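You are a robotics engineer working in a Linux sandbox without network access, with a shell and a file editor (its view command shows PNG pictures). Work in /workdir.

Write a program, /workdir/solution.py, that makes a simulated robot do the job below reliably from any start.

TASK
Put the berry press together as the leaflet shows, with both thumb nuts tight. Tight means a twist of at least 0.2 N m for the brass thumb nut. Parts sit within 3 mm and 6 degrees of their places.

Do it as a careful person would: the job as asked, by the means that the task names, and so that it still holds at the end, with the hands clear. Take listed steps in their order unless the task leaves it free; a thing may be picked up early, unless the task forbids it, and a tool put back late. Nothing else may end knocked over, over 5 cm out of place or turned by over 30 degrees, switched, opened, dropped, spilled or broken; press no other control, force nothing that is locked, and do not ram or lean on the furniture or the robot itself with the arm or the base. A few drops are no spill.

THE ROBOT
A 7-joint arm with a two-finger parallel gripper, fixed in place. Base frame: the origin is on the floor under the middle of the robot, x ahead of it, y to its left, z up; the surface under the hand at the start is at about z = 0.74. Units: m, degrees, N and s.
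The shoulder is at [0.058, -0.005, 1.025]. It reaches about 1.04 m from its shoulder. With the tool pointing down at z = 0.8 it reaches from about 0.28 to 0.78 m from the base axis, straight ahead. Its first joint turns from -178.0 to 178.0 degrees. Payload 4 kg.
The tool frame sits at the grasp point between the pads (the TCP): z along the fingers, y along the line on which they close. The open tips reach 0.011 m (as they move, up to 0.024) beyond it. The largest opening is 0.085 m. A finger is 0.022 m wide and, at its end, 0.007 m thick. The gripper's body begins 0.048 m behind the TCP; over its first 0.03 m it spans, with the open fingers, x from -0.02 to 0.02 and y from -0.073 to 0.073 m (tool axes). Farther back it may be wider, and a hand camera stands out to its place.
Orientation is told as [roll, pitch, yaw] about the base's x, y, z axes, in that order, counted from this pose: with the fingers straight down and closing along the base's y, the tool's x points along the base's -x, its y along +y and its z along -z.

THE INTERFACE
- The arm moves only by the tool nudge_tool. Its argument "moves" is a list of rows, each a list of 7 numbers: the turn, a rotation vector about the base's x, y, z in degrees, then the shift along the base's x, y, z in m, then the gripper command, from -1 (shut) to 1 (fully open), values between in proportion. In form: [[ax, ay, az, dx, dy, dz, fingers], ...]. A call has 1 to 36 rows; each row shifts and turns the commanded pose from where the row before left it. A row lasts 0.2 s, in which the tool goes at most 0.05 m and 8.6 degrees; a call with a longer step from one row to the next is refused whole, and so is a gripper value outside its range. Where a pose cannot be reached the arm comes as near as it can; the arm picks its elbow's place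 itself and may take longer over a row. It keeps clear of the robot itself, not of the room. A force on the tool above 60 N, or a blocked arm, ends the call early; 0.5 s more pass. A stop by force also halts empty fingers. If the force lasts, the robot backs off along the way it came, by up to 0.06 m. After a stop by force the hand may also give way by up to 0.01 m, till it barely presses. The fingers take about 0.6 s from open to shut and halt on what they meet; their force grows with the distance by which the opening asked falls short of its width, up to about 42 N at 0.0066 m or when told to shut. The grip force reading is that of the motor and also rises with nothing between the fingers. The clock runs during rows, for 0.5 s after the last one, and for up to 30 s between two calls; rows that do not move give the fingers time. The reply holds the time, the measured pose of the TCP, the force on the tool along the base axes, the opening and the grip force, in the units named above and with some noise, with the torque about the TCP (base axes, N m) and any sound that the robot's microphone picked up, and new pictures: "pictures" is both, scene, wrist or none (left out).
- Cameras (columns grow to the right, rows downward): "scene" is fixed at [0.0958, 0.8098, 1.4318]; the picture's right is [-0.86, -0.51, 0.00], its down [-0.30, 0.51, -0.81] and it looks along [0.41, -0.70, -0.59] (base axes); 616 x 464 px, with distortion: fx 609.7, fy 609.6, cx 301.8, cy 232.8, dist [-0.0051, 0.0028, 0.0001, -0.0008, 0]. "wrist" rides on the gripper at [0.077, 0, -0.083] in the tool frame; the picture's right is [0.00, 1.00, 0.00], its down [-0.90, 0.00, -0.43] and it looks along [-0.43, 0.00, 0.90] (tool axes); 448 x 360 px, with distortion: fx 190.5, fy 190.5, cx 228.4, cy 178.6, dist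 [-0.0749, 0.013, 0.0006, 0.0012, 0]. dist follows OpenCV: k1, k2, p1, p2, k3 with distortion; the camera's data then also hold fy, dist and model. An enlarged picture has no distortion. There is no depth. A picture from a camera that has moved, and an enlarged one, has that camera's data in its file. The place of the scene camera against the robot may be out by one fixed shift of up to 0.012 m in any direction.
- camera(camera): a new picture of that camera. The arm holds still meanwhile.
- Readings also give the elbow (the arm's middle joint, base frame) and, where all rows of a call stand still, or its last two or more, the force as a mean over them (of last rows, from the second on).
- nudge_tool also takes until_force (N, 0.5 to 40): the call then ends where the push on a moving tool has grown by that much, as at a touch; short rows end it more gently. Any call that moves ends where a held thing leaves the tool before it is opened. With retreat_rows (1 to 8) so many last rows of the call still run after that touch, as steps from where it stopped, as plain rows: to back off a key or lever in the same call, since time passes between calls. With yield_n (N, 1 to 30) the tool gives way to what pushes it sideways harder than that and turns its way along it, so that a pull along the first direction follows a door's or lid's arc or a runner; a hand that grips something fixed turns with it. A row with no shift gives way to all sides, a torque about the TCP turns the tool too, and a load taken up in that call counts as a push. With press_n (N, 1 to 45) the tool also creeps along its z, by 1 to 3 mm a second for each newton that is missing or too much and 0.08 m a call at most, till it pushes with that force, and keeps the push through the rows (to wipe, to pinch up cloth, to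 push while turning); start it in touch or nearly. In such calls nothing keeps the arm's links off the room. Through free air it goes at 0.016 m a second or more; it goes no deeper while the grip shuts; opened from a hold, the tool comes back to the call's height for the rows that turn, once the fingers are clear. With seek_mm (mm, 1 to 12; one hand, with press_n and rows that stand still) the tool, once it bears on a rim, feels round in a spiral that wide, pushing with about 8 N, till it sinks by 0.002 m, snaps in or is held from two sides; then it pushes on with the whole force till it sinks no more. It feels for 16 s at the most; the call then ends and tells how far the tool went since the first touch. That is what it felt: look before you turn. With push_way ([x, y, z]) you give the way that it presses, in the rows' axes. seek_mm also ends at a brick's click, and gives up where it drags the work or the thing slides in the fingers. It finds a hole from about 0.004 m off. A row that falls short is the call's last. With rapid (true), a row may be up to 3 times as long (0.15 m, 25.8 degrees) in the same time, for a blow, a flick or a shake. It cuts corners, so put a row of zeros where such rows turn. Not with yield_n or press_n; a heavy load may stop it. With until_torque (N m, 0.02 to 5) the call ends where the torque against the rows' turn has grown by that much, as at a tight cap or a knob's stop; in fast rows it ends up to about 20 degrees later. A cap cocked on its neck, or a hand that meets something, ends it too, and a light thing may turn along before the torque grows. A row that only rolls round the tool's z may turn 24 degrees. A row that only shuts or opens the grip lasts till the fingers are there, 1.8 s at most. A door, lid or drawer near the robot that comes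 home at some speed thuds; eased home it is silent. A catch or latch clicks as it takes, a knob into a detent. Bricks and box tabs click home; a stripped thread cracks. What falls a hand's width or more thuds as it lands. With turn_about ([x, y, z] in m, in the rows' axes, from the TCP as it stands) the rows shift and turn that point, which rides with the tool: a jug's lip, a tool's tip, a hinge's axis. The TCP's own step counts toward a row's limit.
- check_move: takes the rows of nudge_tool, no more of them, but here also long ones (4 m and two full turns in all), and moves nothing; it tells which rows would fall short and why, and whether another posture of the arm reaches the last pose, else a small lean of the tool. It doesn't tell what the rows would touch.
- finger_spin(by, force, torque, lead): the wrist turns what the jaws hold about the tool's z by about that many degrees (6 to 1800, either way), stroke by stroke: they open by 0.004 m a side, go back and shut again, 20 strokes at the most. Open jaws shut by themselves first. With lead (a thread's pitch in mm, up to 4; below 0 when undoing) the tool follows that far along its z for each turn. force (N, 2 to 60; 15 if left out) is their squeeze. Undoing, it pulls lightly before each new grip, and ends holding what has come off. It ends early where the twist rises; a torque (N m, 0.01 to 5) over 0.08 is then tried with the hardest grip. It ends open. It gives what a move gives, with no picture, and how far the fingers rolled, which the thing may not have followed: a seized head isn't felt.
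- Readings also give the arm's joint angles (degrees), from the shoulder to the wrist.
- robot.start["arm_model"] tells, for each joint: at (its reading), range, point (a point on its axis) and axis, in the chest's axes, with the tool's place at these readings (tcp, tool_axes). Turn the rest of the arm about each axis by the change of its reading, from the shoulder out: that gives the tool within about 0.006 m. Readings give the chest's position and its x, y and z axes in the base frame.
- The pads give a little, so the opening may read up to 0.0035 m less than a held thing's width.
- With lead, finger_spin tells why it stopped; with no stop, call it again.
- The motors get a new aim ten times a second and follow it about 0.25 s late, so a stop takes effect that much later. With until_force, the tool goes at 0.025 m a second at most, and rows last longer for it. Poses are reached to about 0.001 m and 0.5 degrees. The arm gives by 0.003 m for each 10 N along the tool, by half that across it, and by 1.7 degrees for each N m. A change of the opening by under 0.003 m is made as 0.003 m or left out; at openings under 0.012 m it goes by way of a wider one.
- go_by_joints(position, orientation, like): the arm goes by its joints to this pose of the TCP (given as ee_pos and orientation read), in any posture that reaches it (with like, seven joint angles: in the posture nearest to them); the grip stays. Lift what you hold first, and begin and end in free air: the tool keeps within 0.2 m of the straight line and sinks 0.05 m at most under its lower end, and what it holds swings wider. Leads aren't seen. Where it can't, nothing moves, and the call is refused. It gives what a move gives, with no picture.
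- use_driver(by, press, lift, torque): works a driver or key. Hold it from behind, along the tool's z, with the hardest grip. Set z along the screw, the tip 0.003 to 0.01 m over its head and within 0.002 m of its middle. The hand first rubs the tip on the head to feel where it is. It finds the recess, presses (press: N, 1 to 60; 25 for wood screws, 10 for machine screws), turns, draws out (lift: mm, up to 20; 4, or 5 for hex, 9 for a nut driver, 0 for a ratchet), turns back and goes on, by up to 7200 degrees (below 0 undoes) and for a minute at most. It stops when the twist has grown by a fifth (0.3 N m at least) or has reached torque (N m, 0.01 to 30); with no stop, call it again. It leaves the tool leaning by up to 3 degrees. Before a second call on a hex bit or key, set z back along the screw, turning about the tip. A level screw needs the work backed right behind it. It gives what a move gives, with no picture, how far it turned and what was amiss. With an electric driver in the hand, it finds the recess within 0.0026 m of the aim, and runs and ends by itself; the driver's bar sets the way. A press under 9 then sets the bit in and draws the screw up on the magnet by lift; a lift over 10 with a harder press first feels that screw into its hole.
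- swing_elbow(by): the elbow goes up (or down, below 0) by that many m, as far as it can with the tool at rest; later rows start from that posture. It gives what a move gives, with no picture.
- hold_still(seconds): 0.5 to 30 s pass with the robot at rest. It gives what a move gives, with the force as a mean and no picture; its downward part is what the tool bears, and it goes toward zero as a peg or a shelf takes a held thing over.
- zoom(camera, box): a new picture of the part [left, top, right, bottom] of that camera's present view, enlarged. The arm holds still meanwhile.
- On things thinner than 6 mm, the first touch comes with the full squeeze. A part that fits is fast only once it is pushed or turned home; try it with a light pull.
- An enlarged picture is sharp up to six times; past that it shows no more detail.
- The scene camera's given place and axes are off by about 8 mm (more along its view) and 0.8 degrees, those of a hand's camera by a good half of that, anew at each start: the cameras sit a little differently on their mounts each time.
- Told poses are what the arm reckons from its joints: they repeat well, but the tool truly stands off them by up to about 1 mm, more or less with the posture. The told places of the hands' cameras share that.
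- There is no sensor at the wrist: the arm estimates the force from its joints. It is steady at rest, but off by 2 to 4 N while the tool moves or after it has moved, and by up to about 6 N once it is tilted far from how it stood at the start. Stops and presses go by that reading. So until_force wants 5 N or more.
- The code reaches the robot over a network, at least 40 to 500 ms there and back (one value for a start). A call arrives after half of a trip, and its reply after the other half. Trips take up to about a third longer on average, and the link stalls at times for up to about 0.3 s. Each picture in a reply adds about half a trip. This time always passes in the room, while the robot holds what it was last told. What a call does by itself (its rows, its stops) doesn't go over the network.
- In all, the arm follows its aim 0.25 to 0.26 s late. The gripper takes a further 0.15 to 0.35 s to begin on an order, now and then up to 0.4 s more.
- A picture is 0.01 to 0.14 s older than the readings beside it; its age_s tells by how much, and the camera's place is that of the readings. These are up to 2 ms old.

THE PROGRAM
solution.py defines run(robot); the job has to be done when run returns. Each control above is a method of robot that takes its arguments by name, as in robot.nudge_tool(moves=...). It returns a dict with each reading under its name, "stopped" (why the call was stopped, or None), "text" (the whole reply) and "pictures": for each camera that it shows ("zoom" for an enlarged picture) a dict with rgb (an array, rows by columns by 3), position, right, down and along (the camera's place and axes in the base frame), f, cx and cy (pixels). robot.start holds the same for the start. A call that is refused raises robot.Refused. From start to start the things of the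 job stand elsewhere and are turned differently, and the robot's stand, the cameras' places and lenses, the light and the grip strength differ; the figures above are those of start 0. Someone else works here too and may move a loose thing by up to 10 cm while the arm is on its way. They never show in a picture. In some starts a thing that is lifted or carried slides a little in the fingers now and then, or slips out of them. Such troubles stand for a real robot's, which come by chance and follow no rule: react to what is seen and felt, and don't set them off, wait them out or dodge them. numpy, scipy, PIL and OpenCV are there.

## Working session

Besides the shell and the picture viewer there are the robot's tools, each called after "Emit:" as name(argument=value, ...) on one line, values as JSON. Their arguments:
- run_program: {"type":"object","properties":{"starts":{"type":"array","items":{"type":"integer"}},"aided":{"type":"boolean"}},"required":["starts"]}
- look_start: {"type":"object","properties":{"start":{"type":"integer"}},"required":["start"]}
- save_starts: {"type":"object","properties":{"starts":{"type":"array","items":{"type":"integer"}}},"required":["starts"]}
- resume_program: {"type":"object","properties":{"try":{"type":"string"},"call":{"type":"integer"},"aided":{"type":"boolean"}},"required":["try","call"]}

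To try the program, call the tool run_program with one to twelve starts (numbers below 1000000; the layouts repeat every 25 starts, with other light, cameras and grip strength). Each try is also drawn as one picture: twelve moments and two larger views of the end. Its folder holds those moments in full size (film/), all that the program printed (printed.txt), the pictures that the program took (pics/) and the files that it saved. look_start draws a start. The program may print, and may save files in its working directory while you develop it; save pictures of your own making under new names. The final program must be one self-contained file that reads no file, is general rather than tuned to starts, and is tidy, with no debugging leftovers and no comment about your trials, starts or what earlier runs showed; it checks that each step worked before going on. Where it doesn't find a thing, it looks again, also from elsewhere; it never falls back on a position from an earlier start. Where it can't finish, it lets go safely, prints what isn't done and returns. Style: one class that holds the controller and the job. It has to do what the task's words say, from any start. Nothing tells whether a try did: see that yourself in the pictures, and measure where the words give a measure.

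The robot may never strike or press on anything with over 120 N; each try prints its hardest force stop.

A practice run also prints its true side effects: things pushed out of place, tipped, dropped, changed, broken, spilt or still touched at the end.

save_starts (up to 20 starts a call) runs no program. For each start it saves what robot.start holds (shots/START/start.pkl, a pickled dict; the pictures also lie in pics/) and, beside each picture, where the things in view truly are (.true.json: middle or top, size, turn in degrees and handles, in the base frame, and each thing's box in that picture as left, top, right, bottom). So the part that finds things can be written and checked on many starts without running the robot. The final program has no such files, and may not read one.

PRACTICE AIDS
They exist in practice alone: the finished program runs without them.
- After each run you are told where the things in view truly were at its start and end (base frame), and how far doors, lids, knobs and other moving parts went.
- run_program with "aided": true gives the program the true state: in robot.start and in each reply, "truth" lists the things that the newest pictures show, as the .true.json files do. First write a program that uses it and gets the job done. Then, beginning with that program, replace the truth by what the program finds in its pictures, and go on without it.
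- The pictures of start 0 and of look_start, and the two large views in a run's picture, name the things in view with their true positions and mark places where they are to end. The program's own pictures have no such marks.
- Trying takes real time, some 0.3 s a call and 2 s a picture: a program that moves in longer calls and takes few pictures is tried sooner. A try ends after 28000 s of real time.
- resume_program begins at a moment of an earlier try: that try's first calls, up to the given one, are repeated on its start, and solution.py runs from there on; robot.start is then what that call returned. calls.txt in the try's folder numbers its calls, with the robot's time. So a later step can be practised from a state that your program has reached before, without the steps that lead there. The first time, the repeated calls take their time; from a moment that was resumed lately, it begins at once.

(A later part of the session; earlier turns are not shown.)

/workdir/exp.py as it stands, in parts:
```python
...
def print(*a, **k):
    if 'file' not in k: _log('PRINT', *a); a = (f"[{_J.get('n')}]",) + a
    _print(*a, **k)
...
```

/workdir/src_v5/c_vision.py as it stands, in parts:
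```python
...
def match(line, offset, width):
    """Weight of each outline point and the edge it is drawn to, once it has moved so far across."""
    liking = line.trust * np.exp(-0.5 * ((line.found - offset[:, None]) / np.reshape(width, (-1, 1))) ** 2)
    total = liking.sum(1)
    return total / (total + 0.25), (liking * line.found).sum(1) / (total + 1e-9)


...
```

View /tmp/m.png

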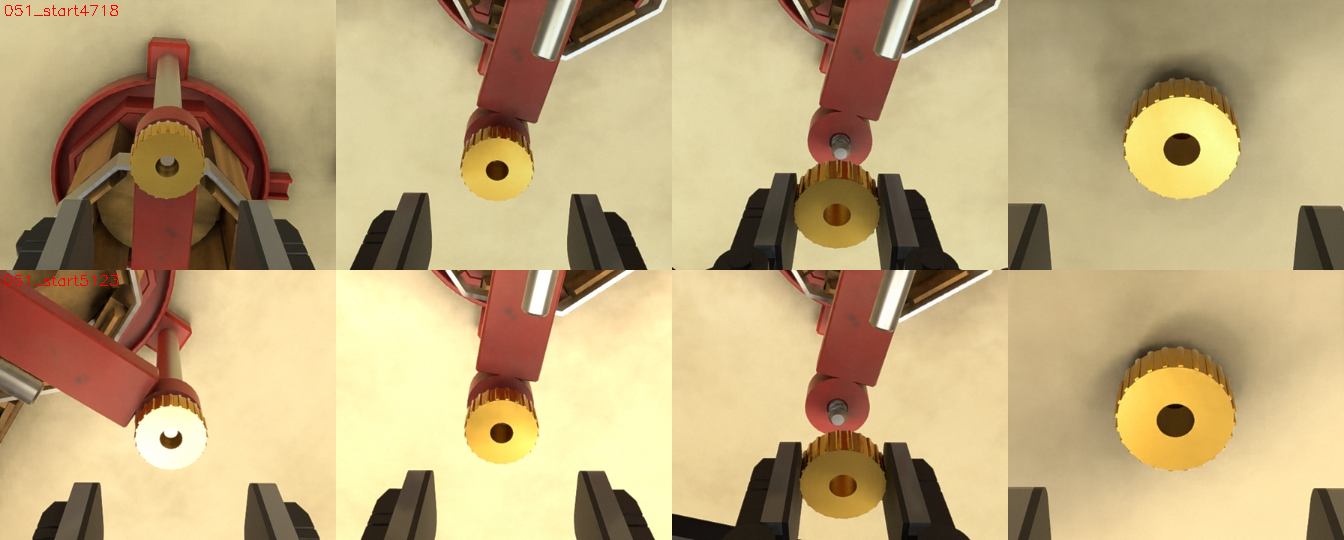

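View /workdir/runs/051_start5123/film.png

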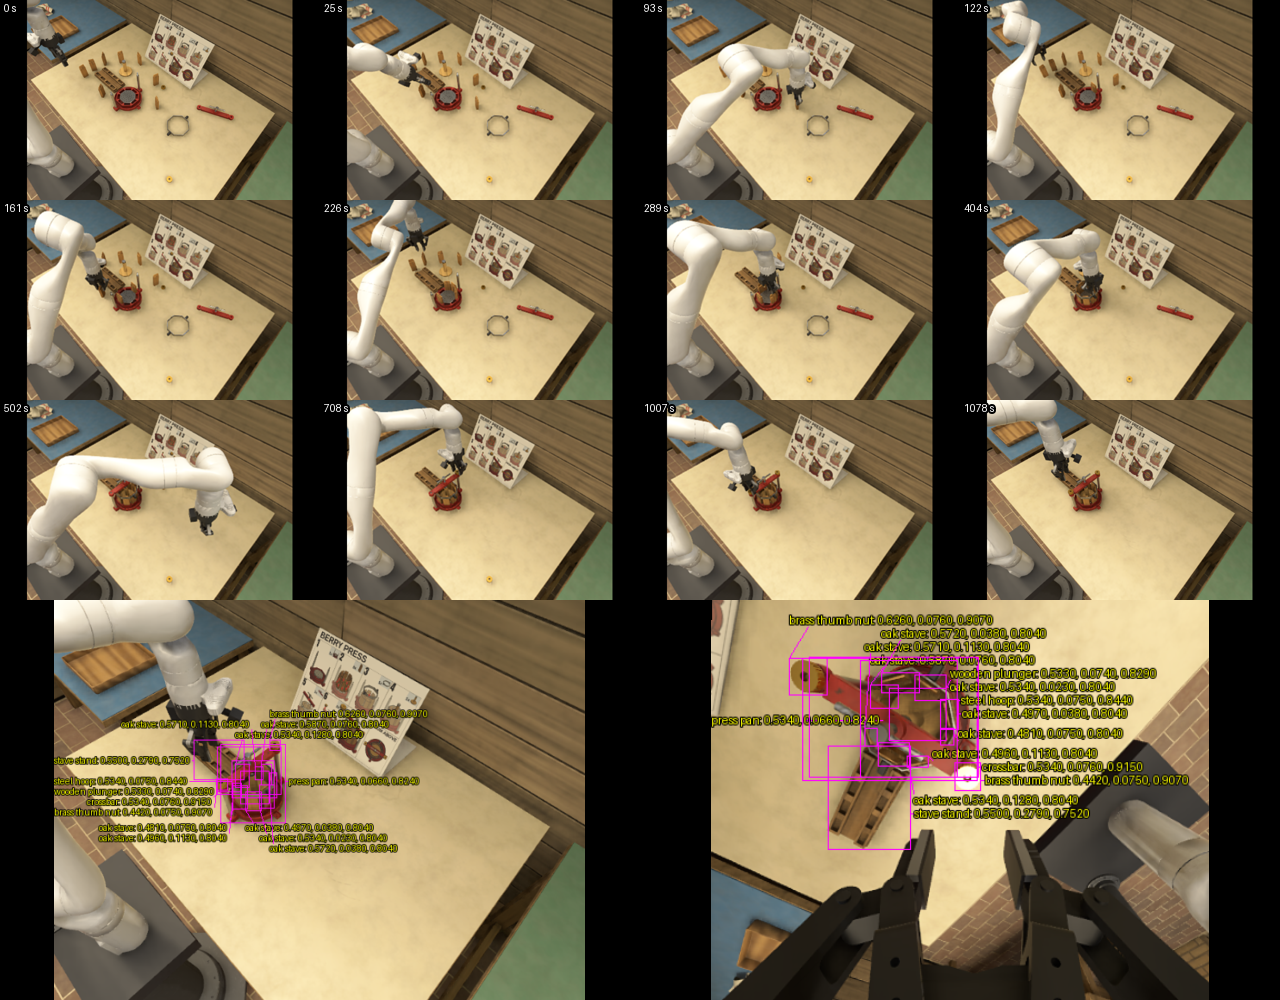

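```bash
cd /workdir && tail -14 runs/051_start5123/calls.txt | cut -c1-150; cat > nutpics.py <<'E'
import sys,glob,cv2,re,numpy as np
tiles=[]
for r in sys.argv[1:]:
    calls=[l for l in open(f'runs/{r}/calls.txt') if re.match(r'\s*\d',l)]
    zs=sorted(glob.glob(f'runs/{r}/pics/*zoom*.png'),key=lambda f:int(f.split('/')[-1].split('_')[0]))
    k=-1; spun=0; ims=[]
    for l in calls:
        if 'finger_spin' in l: spun+=1
        if 'zoom' in l:
            k+=1
            if spun>1: ims.append(cv2.resize(cv2.imread(zs[k]),(336,270))); cv2.putText(ims[-1],r,(3,15),0,.5,(0,0,255))
            spun=0
    tiles+=ims
tiles+=[np.zeros_like(tiles[0])]*(-len(tiles)%4)
cv2.imwrite('/tmp/m.png',np.vstack([np.hstack(tiles[i:i+4]) for i in range(0,len(tiles),4)]))
E
python nutpics.py $(cd runs; ls -d 051_*)
```

```text
311 864.6 s nudge_tool
312 886.0 s finger_spin
313 887.0 s nudge_tool
314 889.1 s nudge_tool
315 893.0 s nudge_tool
316 893.3 s zoom
317 896.2 s nudge_tool
318 948.0 s finger_spin
319 1007.5 s finger_spin
320 1060.8 s finger_spin
321 1072.8 s finger_spin
322 1074.8 s nudge_tool
323 1075.1 s zoom
324 1078.1 s nudge_tool
```

View /tmp/m.png

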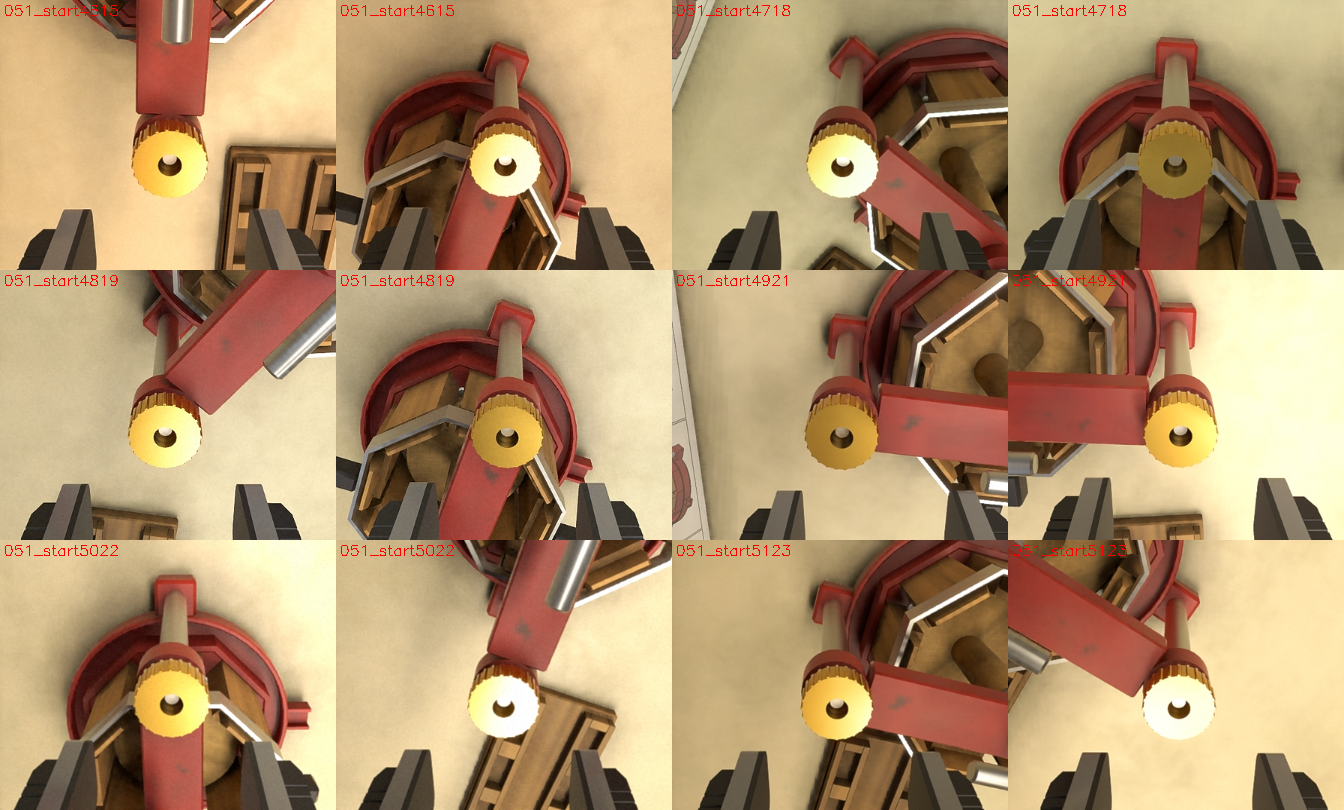

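Emit:
run_program(starts=[5224,5314,5400,5506,5607,5717])

```text
start 5224: the program ran to its end; ended at 923 s after 282 calls; force stops 0; side effects: none; picture: runs/052_start5224/film.png
truly, at the start (base frame, m): press pan middle [0.617, 0.08, 0.824], turned -93.0 degrees; oak stave middle [0.423, 0.341, 0.79], turned -19.0 degrees; oak stave middle [0.473, 0.491, 0.79], turned -54.0 degrees; oak stave middle [0.491, 0.164, 0.79], turned -124.0 degrees; oak stave middle [0.425, 0.29, 0.79], turned -82.0 degrees; oak stave middle [0.653, 0.233, 0.79], turned 146.0 degrees; oak stave middle [0.764, 0.144, 0.79], turned 173.0 degrees; oak stave middle [0.566, 0.457, 0.79], turned -106.0 degrees; oak stave middle [0.415, 0.236, 0.747], turned -86.0 degrees; steel hoop middle [0.386, -0.012, 0.748], turned 65.0 degrees; wooden plunger middle [0.672, 0.446, 0.791], turned 126.0 degrees; crossbar middle [0.627, -0.354, 0.769], turned 99.0 degrees; brass thumb nut middle [0.605, -0.156, 0.747], turned -9.0 degrees; brass thumb nut middle [0.708, -0.066, 0.747], turned -5.0 degrees
truly, at the end (base frame, m): press pan middle [0.617, 0.08, 0.824], turned -93.0 degrees; oak stave middle [0.624, 0.026, 0.804], turned -3.0 degrees; oak stave middle [0.662, 0.04, 0.804], turned -138.0 degrees; oak stave middle [0.63, 0.132, 0.804], turned -3.0 degrees; oak stave middle [0.666, 0.115, 0.804], turned 132.0 degrees; oak stave middle [0.591, 0.119, 0.804], turned -138.0 degrees; oak stave middle [0.587, 0.044, 0.804], turned 132.0 degrees; oak stave middle [0.68, 0.077, 0.804], turned -93.0 degrees; oak stave middle [0.574, 0.083, 0.804], turned 87.0 degrees; steel hoop middle [0.627, 0.079, 0.844], turned 87.0 degrees; wooden plunger middle [0.626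, 0.079, 0.829], turned 106.0 degrees; crossbar middle [0.627, 0.079, 0.915], turned -93.0 degrees; brass thumb nut middle [0.622, -0.013, 0.907], turned -12.0 degrees; brass thumb nut middle [0.632, 0.171, 0.907], turned 10.0 degrees; press leaflet middle [0.913, 0.032, 0.873], turned -94.0 degrees
The press is together and both nuts are tight.

start 5314: the program ran to its end; ended at 987 s after 303 calls; force stops 0; side effects: none; picture: runs/052_start5314/film.png
truly, at the start (base frame, m): press pan middle [0.621, 0.084, 0.824], turned -5.0 degrees; oak stave middle [0.52, 0.27, 0.802], turned 81.0 degrees; oak stave middle [0.63, 0.396, 0.79], turned -156.0 degrees; oak stave middle [0.443, 0.366, 0.79], turned -115.0 degrees; oak stave middle [0.566, 0.478, 0.79], turned -78.0 degrees; oak stave middle [0.787, 0.192, 0.79], turned 69.0 degrees; oak stave middle [0.464, 0.134, 0.79], turned 73.0 degrees; oak stave middle [0.474, 0.354, 0.79], turned 86.0 degrees; oak stave middle [0.714, 0.358, 0.79], turned -42.0 degrees; steel hoop middle [0.368, -0.08, 0.748], turned -68.0 degrees; wooden plunger middle [0.672, 0.264, 0.791], turned -70.0 degrees; crossbar middle [0.694, -0.272, 0.769], turned -111.0 degrees; brass thumb nut middle [0.578, -0.25, 0.747], turned -31.0 degrees; brass thumb nut middle [0.671, -0.077, 0.747], turned -4.0 degrees; stave stand middle [0.532, 0.322, 0.752], turned -94.0 degrees
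truly, at the end (base frame, m): press pan middle [0.621, 0.084, 0.824], turned -5.0 degrees; oak stave middle [0.675, 0.089, 0.804], turned 85.0 degrees; oak stave middle [0.662, 0.128, 0.804], turned 130.0 degrees; oak stave middle [0.656, 0.053, 0.804], turned -140.0 degrees; oak stave middle [0.626, 0.146, 0.804], turned 175.0 degrees; oak stave middle [0.617, 0.041, 0.804], turned -5.0 degrees; oak stave middle [0.588, 0.134, 0.804], turned 40.0 degrees; oak stave middle [0.569, 0.098, 0.804], turned 85.0 degrees; oak stave middle [0.581, 0.059, 0.804], turned -50.0 degrees; steel hoop middle [0.622, 0.094, 0.844], turned -5.0 degrees; wooden plunger middle [0.622, 0.093, 0.829], turned -90.0 degrees; crossbar middle [0.622, 0.094, 0.915], turned -5.0 degrees; brass thumb nut middle [0.53, 0.101, 0.907], turned -2.0 degrees; brass thumb nut middle [0.713, 0.086, 0.907], turned -1.0 degrees; stave stand middle [0.532, 0.322, 0.752], turned -94.0 degrees
Setback: the nut does not sit in its place.
The press is together and both nuts are tight.

start 5400: the program ran to its end; ended at 1072 s after 325 calls; force stops 0; side effects: none; picture: runs/052_start5400/film.png
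truly, at the start (base frame, m): press pan middle [0.634, 0.082, 0.824], turned -2.0 degrees; oak stave middle [0.641, 0.457, 0.79], turned 41.0 degrees; oak stave middle [0.484, 0.133, 0.79], turned 126.0 degrees; oak stave middle [0.714, 0.226, 0.79], turned -4.0 degrees; oak stave middle [0.485, 0.324, 0.79], turned 109.0 degrees; oak stave middle [0.528, 0.488, 0.79], turned -55.0 degrees; oak stave middle [0.44, 0.314, 0.79], turned -25.0 degrees; oak stave middle [0.585, 0.465, 0.79], turned -130.0 degrees; oak stave middle [0.684, -0.042, 0.79], turned 149.0 degrees; steel hoop middle [0.517, -0.218, 0.748], turned -86.0 degrees; wooden plunger middle [0.77, 0.333, 0.791], turned -59.0 degrees; crossbar middle [0.76, -0.273, 0.769], turned 1.0 degrees; brass thumb nut middle [0.468, 0.016, 0.747], turned 0.0 degrees; brass thumb nut middle [0.661, -0.137, 0.747], turned 17.0 degrees; stave stand middle [0.55, 0.329, 0.752], turned -90.0 degrees
truly, at the end (base frame, m): press pan middle [0.634, 0.082, 0.824], turned -2.0 degrees; oak stave middle [0.598, 0.13, 0.804], turned -137.0 degrees; oak stave middle [0.596, 0.055, 0.804], turned -47.0 degrees; oak stave middle [0.672, 0.128, 0.804], turned -47.0 degrees; oak stave middle [0.581, 0.092, 0.804], turned 89.0 degrees; oak stave middle [0.633, 0.038, 0.804], turned 178.0 degrees; oak stave middle [0.671, 0.053, 0.804], turned 44.0 degrees; oak stave middle [0.636, 0.144, 0.804], turned 178.0 degrees; oak stave middle [0.687, 0.09, 0.804], turned 89.0 degrees; steel hoop middle [0.634, 0.091, 0.844], turned -1.0 degrees; wooden plunger middle [0.634, 0.09, 0.829], turned -49.0 degrees; crossbar middle [0.633, 0.091, 0.915], turned -1.0 degrees; brass thumb nut middle [0.542, 0.094, 0.907], turned -1.0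 degrees; brass thumb nut middle [0.726, 0.089, 0.907], turned 16.0 degrees; stave stand middle [0.55, 0.329, 0.752], turned -90.0 degrees; press leaflet middle [0.893, 0.022, 0.873], turned -95.0 degrees
Setback: the plunger is no longer where it was.
Setback: the nut slipped out of the fingers.
The press is together and both nuts are tight.

start 5506: the program ran to its end; ended at 994 s after 300 calls; force stops 0; side effects: none; picture: runs/052_start5506/film.png
truly, at the start (base frame, m): press pan middle [0.589, -0.08, 0.824], turned 8.0 degrees; oak stave middle [0.611, 0.314, 0.79], turned 57.0 degrees; oak stave middle [0.479, 0.245, 0.79], turned -137.0 degrees; oak stave middle [0.426, 0.283, 0.79], turned -33.0 degrees; oak stave middle [0.538, 0.3, 0.79], turned 173.0 degrees; oak stave middle [0.695, 0.084, 0.79], turned -7.0 degrees; oak stave middle [0.481, 0.13, 0.79], turned -136.0 degrees; oak stave middle [0.428, 0.127, 0.79], turned -147.0 degrees; oak stave middle [0.436, -0.003, 0.79], turned -123.0 degrees; steel hoop middle [0.458, -0.312, 0.748], turned -135.0 degrees; wooden plunger middle [0.716, 0.161, 0.791], turned 80.0 degrees; crossbar middle [0.707, -0.47, 0.769], turned -130.0 degrees; brass thumb nut middle [0.636, -0.237, 0.747], turned 143.0 degrees; brass thumb nut middle [0.699, -0.222, 0.747], turned 73.0 degrees; stave stand middle [0.55, 0.179, 0.752], turned -90.0 degrees
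truly, at the end (base frame, m): press pan middle [0.589, -0.08, 0.824], turned 8.0 degrees; oak stave middle [0.556, -0.113, 0.804], turned -37.0 degrees; oak stave middle [0.595, -0.123, 0.804], turned -172.0 degrees; oak stave middle [0.545, -0.039, 0.804], turned 53.0 degrees; oak stave middle [0.581, -0.019, 0.804], turned -172.0 degrees; oak stave middle [0.63, -0.103, 0.804], turned 53.0 degrees; oak stave middle [0.535, -0.078, 0.804], turned -82.0 degrees; oak stave middle [0.62, -0.028, 0.804], turned 143.0 degrees; oak stave middle [0.64, -0.063, 0.804], turned -82.0 degrees; steel hoop middle [0.588, -0.071, 0.844], turned -172.0 degrees; wooden plunger middle [0.588, -0.07, 0.829], turned 46.0 degrees; crossbar middle [0.589, -0.071, 0.915], turned -172.0 degrees; brass thumb nut middle [0.497, -0.084, 0.907], turned 162.0 degrees; brass thumb nut middle [0.679, -0.058, 0.907], turned 79.0 degrees; stave stand middle [0.55, 0.179, 0.752], turned -90.0 degrees
Setback: the stave cannot be made out in the fingers.
The press is together and both nuts are tight.

start 5607: the program ran to its end; ended at 952 s after 301 calls; force stops 0; side effects: none; picture: runs/052_start5607/film.png
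truly, at the start (base frame, m): press pan middle [0.61, 0.024, 0.824], turned -90.0 degrees; oak stave middle [0.63, 0.351, 0.79], turned 126.0 degrees; oak stave middle [0.471, 0.209, 0.79], turned -4.0 degrees; oak stave middle [0.49, -0.015, 0.79], turned -43.0 degrees; oak stave middle [0.443, -0.067, 0.79], turned -178.0 degrees; oak stave middle [0.608, 0.43, 0.79], turned -160.0 degrees; oak stave middle [0.444, 0.387, 0.79], turned -6.0 degrees; oak stave middle [0.553, 0.402, 0.79], turned -177.0 degrees; oak stave middle [0.758, 0.079, 0.79], turned -151.0 degrees; steel hoop middle [0.56, -0.183, 0.748], turned -93.0 degrees; wooden plunger middle [0.695, 0.216, 0.791], turned -119.0 degrees; crossbar middle [0.612, -0.345, 0.769], turned 161.0 degrees; brass thumb nut middle [0.44, -0.228, 0.747], turned 66.0 degrees; brass thumb nut middle [0.574, -0.432, 0.747], turned 65.0 degrees
truly, at the end (base frame, m): press pan middle [0.61, 0.024, 0.824], turned -90.0 degrees; oak stave middle [0.567, 0.024, 0.804], turned -90.0 degrees; oak stave middle [0.657, 0.062, 0.804], turned -45.0 degrees; oak stave middle [0.62, 0.077, 0.804], turned 0.0 degrees; oak stave middle [0.673, 0.025, 0.804], turned -90.0 degrees; oak stave middle [0.583, 0.062, 0.804], turned -135.0 degrees; oak stave middle [0.583, -0.013, 0.804], turned -45.0 degrees; oak stave middle [0.658, -0.013, 0.804], turned -135.0 degrees; oak stave middle [0.62, -0.029, 0.804], turned 180.0 degrees; steel hoop middle [0.621, 0.024, 0.844], turned -90.0 degrees; wooden plunger middle [0.619, 0.024, 0.829], turned -149.0 degrees; crossbar middle [0.621, 0.024, 0.915], turned -90.0 degrees; brass thumb nut middle [0.62, 0.116, 0.907], turned 86.0 degrees; brass thumb nut middle [0.62, -0.068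, 0.907], turned 87.0 degrees; press leaflet middle [0.917, -0.103, 0.873], turned -90.0 degrees
Setback: the stave cannot be made out in the fingers.
The press is together and both nuts are tight.

start 5717: the program ran to its end; ended at 1302 s after 434 calls; force stops 0; side effects: none; picture: runs/052_start5717/film.png
truly, at the start (base frame, m): press pan middle [0.693, -0.126, 0.824], turned -180.0 degrees; oak stave middle [0.474, -0.121, 0.79], turned 79.0 degrees; oak stave middle [0.459, 0.133, 0.79], turned -16.0 degrees; oak stave middle [0.585, 0.048, 0.802], turned -63.0 degrees; oak stave middle [0.434, 0.085, 0.79], turned 87.0 degrees; oak stave middle [0.713, 0.005, 0.79], turned 107.0 degrees; oak stave middle [0.666, 0.238, 0.79], turned 52.0 degrees; oak stave middle [0.492, 0.181, 0.79], turned 85.0 degrees; oak stave middle [0.465, -0.02, 0.79], turned -141.0 degrees; steel hoop middle [0.447, -0.328, 0.748], turned -135.0 degrees; wooden plunger middle [0.726, 0.141, 0.791], turned -25.0 degrees; crossbar middle [0.683, -0.393, 0.769], turned 79.0 degrees; brass thumb nut middle [0.707, -0.25, 0.747], turned -81.0 degrees; brass thumb nut middle [0.756, -0.278, 0.747], turned -91.0 degrees
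truly, at the end (base frame, m): press pan middle [0.643, -0.125, 0.824], turned 180.0 degrees; oak stave middle [0.606, -0.097, 0.804], turned -135.0 degrees; oak stave middle [0.643, -0.082, 0.804], turned -1.0 degrees; oak stave middle [0.59, -0.135, 0.804], turned -90.0 degrees; oak stave middle [0.643, -0.188, 0.804], turned 0.0 degrees; oak stave middle [0.697, -0.135, 0.804], turned 90.0 degrees; oak stave middle [0.681, -0.098, 0.804], turned -45.0 degrees; oak stave middle [0.606, -0.172, 0.804], turned -45.0 degrees; oak stave middle [0.681, -0.173, 0.804], turned -135.0 degrees; steel hoop middle [0.643, -0.135, 0.844], turned 180.0 degrees; wooden plunger middle [0.644, -0.135, 0.829], turned -66.0 degrees; crossbar middle [0.643, -0.135, 0.915], turned 180.0 degrees; brass thumb nut middle [0.551, -0.135, 0.907], turned 68.0 degrees; brass thumb nut middle [0.735, -0.135, 0.907], turned -62.0 degrees; stave stand middle [0.578, 0.09, 0.752], turned -83.0 degrees; press leaflet middle [0.943, -0.16, 0.873], turned -87.0 degrees
Setback: the nut slipped out of the fingers.
Setback: the nut slipped out of the fingers.
Setback: the nut slipped out of the fingers.
Setback: the nut is no longer where it was.
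The press is together and both nuts are tight.
```

```bash
cd /workdir; python nutpics.py $(cd runs; ls -d 052_*); awk '$1>=250' runs/052_start5314/calls.txt | grep -v "nudge_tool\|camera" | tr '\n' ';'; echo; cat runs/052_start5314/printed.txt
```

```text
251 663.7 s zoom;255 687.5 s finger_spin;259 694.0 s zoom;261 747.0 s finger_spin;262 806.7 s finger_spin;263 859.9 s finger_spin;264 877.4 s finger_spin;266 879.4 s zoom;268 891.5 s go_by_joints;289 930.2 s zoom;291 935.8 s zoom;293 941.8 s zoom;295 947.7 s zoom;297 953.0 s zoom;299 967.5 s finger_spin;300 982.7 s finger_spin;302 984.6 s zoom;
Setback: the nut does not sit in its place.
The press is together and both nuts are tight.
```

View /tmp/m.png

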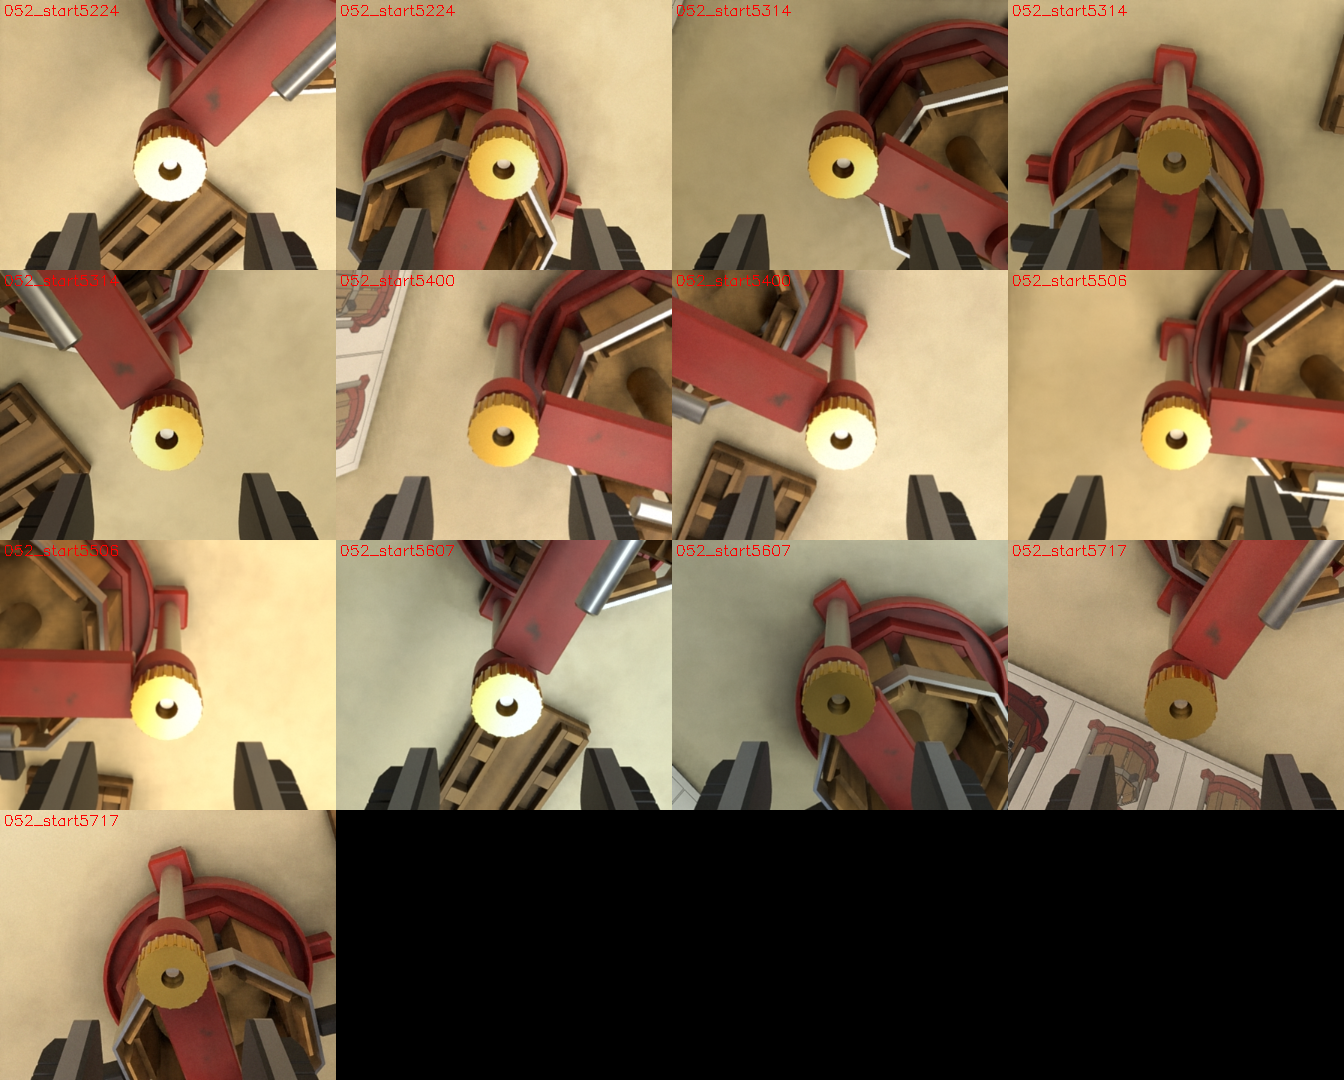

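```bash
cd /workdir && cmp solution.py final_v5.py && echo same; grep -nE "open\(|imwrite|pickle|truth|_log|print\(|^import|^from|trial|debug|TODO" solution.py; grep -n "# " solution.py | grep -v "# ---" | cut -c1-150; python - <<'E'
import ast,re
s=open('solution.py').read(); t=ast.parse(s)
names=[n.name for n in ast.walk(t) if isinstance(n,ast.FunctionDef)]+[x.id for n in t.body if isinstance(n,ast.Assign) for x in n.targets if isinstance(x,ast.Name)]
print('unused:',[n for n in names if len(re.findall(r'\b'+n+r'\b',s))<2])
E
cat runs/05[12]_*/printed.txt | sort | uniq -c; grep -l slipped runs/05[12]_*/printed.txt | wc -l; grep -L Setback runs/05[12]_*/printed.txt
```

```text
same
8:import functools
9:import itertools
10:from types import SimpleNamespace as Record
12:import cv2
13:import numpy as np
14:from scipy.optimize import least_squares
15:from scipy.spatial import cKDTree
16:from scipy.spatial.transform import Rotation
866:    trials = []
869:        if len(trials) >= (40 if awkward else 4) + 5 * count:
876:            trials += [refit(views, alike, known, float(awkward)) for alike in lookalikes(thing)]
877:    for trial in trials:
878:        trial.support = support(views, kind, trial.frame)
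880:    for trial in sorted(trials, key=lambda trial: -2 * trial.score - trial.support):
881:        if len(found) < count and trial.support > 0.2 and not overlaps(trial, known + found):
882:            best = polish(views, trial, known + found, float(awkward))
1732:                print(f"Setback: {trouble}.")
1738:            print(f"The hand could not clear off: {trouble}.")
1740:        print(f"Not fitted: {', '.join(left)}." if left else "The press is together and both nuts are tight.")
25:RELEASE_GAP = 0.004             # between each finger and a thing that is let go
26:SLIDE_OPENING = 0.012           # of the fingers when their tips press on a thing to slide it
27:REACH_RESERVE = 0.005           # kept from the stretched arm's length
28:ARM_ROOM = 0.07                 # kept round the forearm's middle line
29:ROLLS = (0, -8, 8, -15, 15)     # leans across the closing line that the pads can square up
30:CELL = 0.003                    # of the grid on which things are sought
31:ROD = 0.092                     # from the pan's middle to each tie rod
32:NUT_LEAD = 1.25                 # mm a turn
33:TIGHT = 0.215                   # N m that a nut must bear
35:MOST_SETBACKS = 8               # while no further part is fitted
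463:    sites=[site((0, 0, z), across, 27, 0, (4, 14), cost)  # the low ones serve to tip it back from upside down
1047:        if self.load:  # it may swivel in the fingers, so its far end gets more room
1304:            sunk = max(self.table - lowest(thing.body, thing.frame), 0)  # a measuring error
1574:        self.spin(120, 2 * TIGHT)  # a last firm twist, as far as the pads hold
1601:                if kind is HOOP or kind is PLUNGER:  # they have play, so their edges do not tell where the pan is
unused: ['run', '__init__']
      1 Setback: the nut does not sit in its place.
      2 Setback: the nut is no longer where it was.
      7 Setback: the nut slipped out of the fingers.
      1 Setback: the plunger is no longer where it was.
      1 Setback: the plunger slipped out of the fingers.
      2 Setback: the stave cannot be made out in the fingers.
      3 Setback: the stave slipped out of the fingers.
     12 The press is together and both nuts are tight.
5
runs/051_start4615/printed.txt
runs/051_start5022/printed.txt
runs/052_start5224/printed.txt
```

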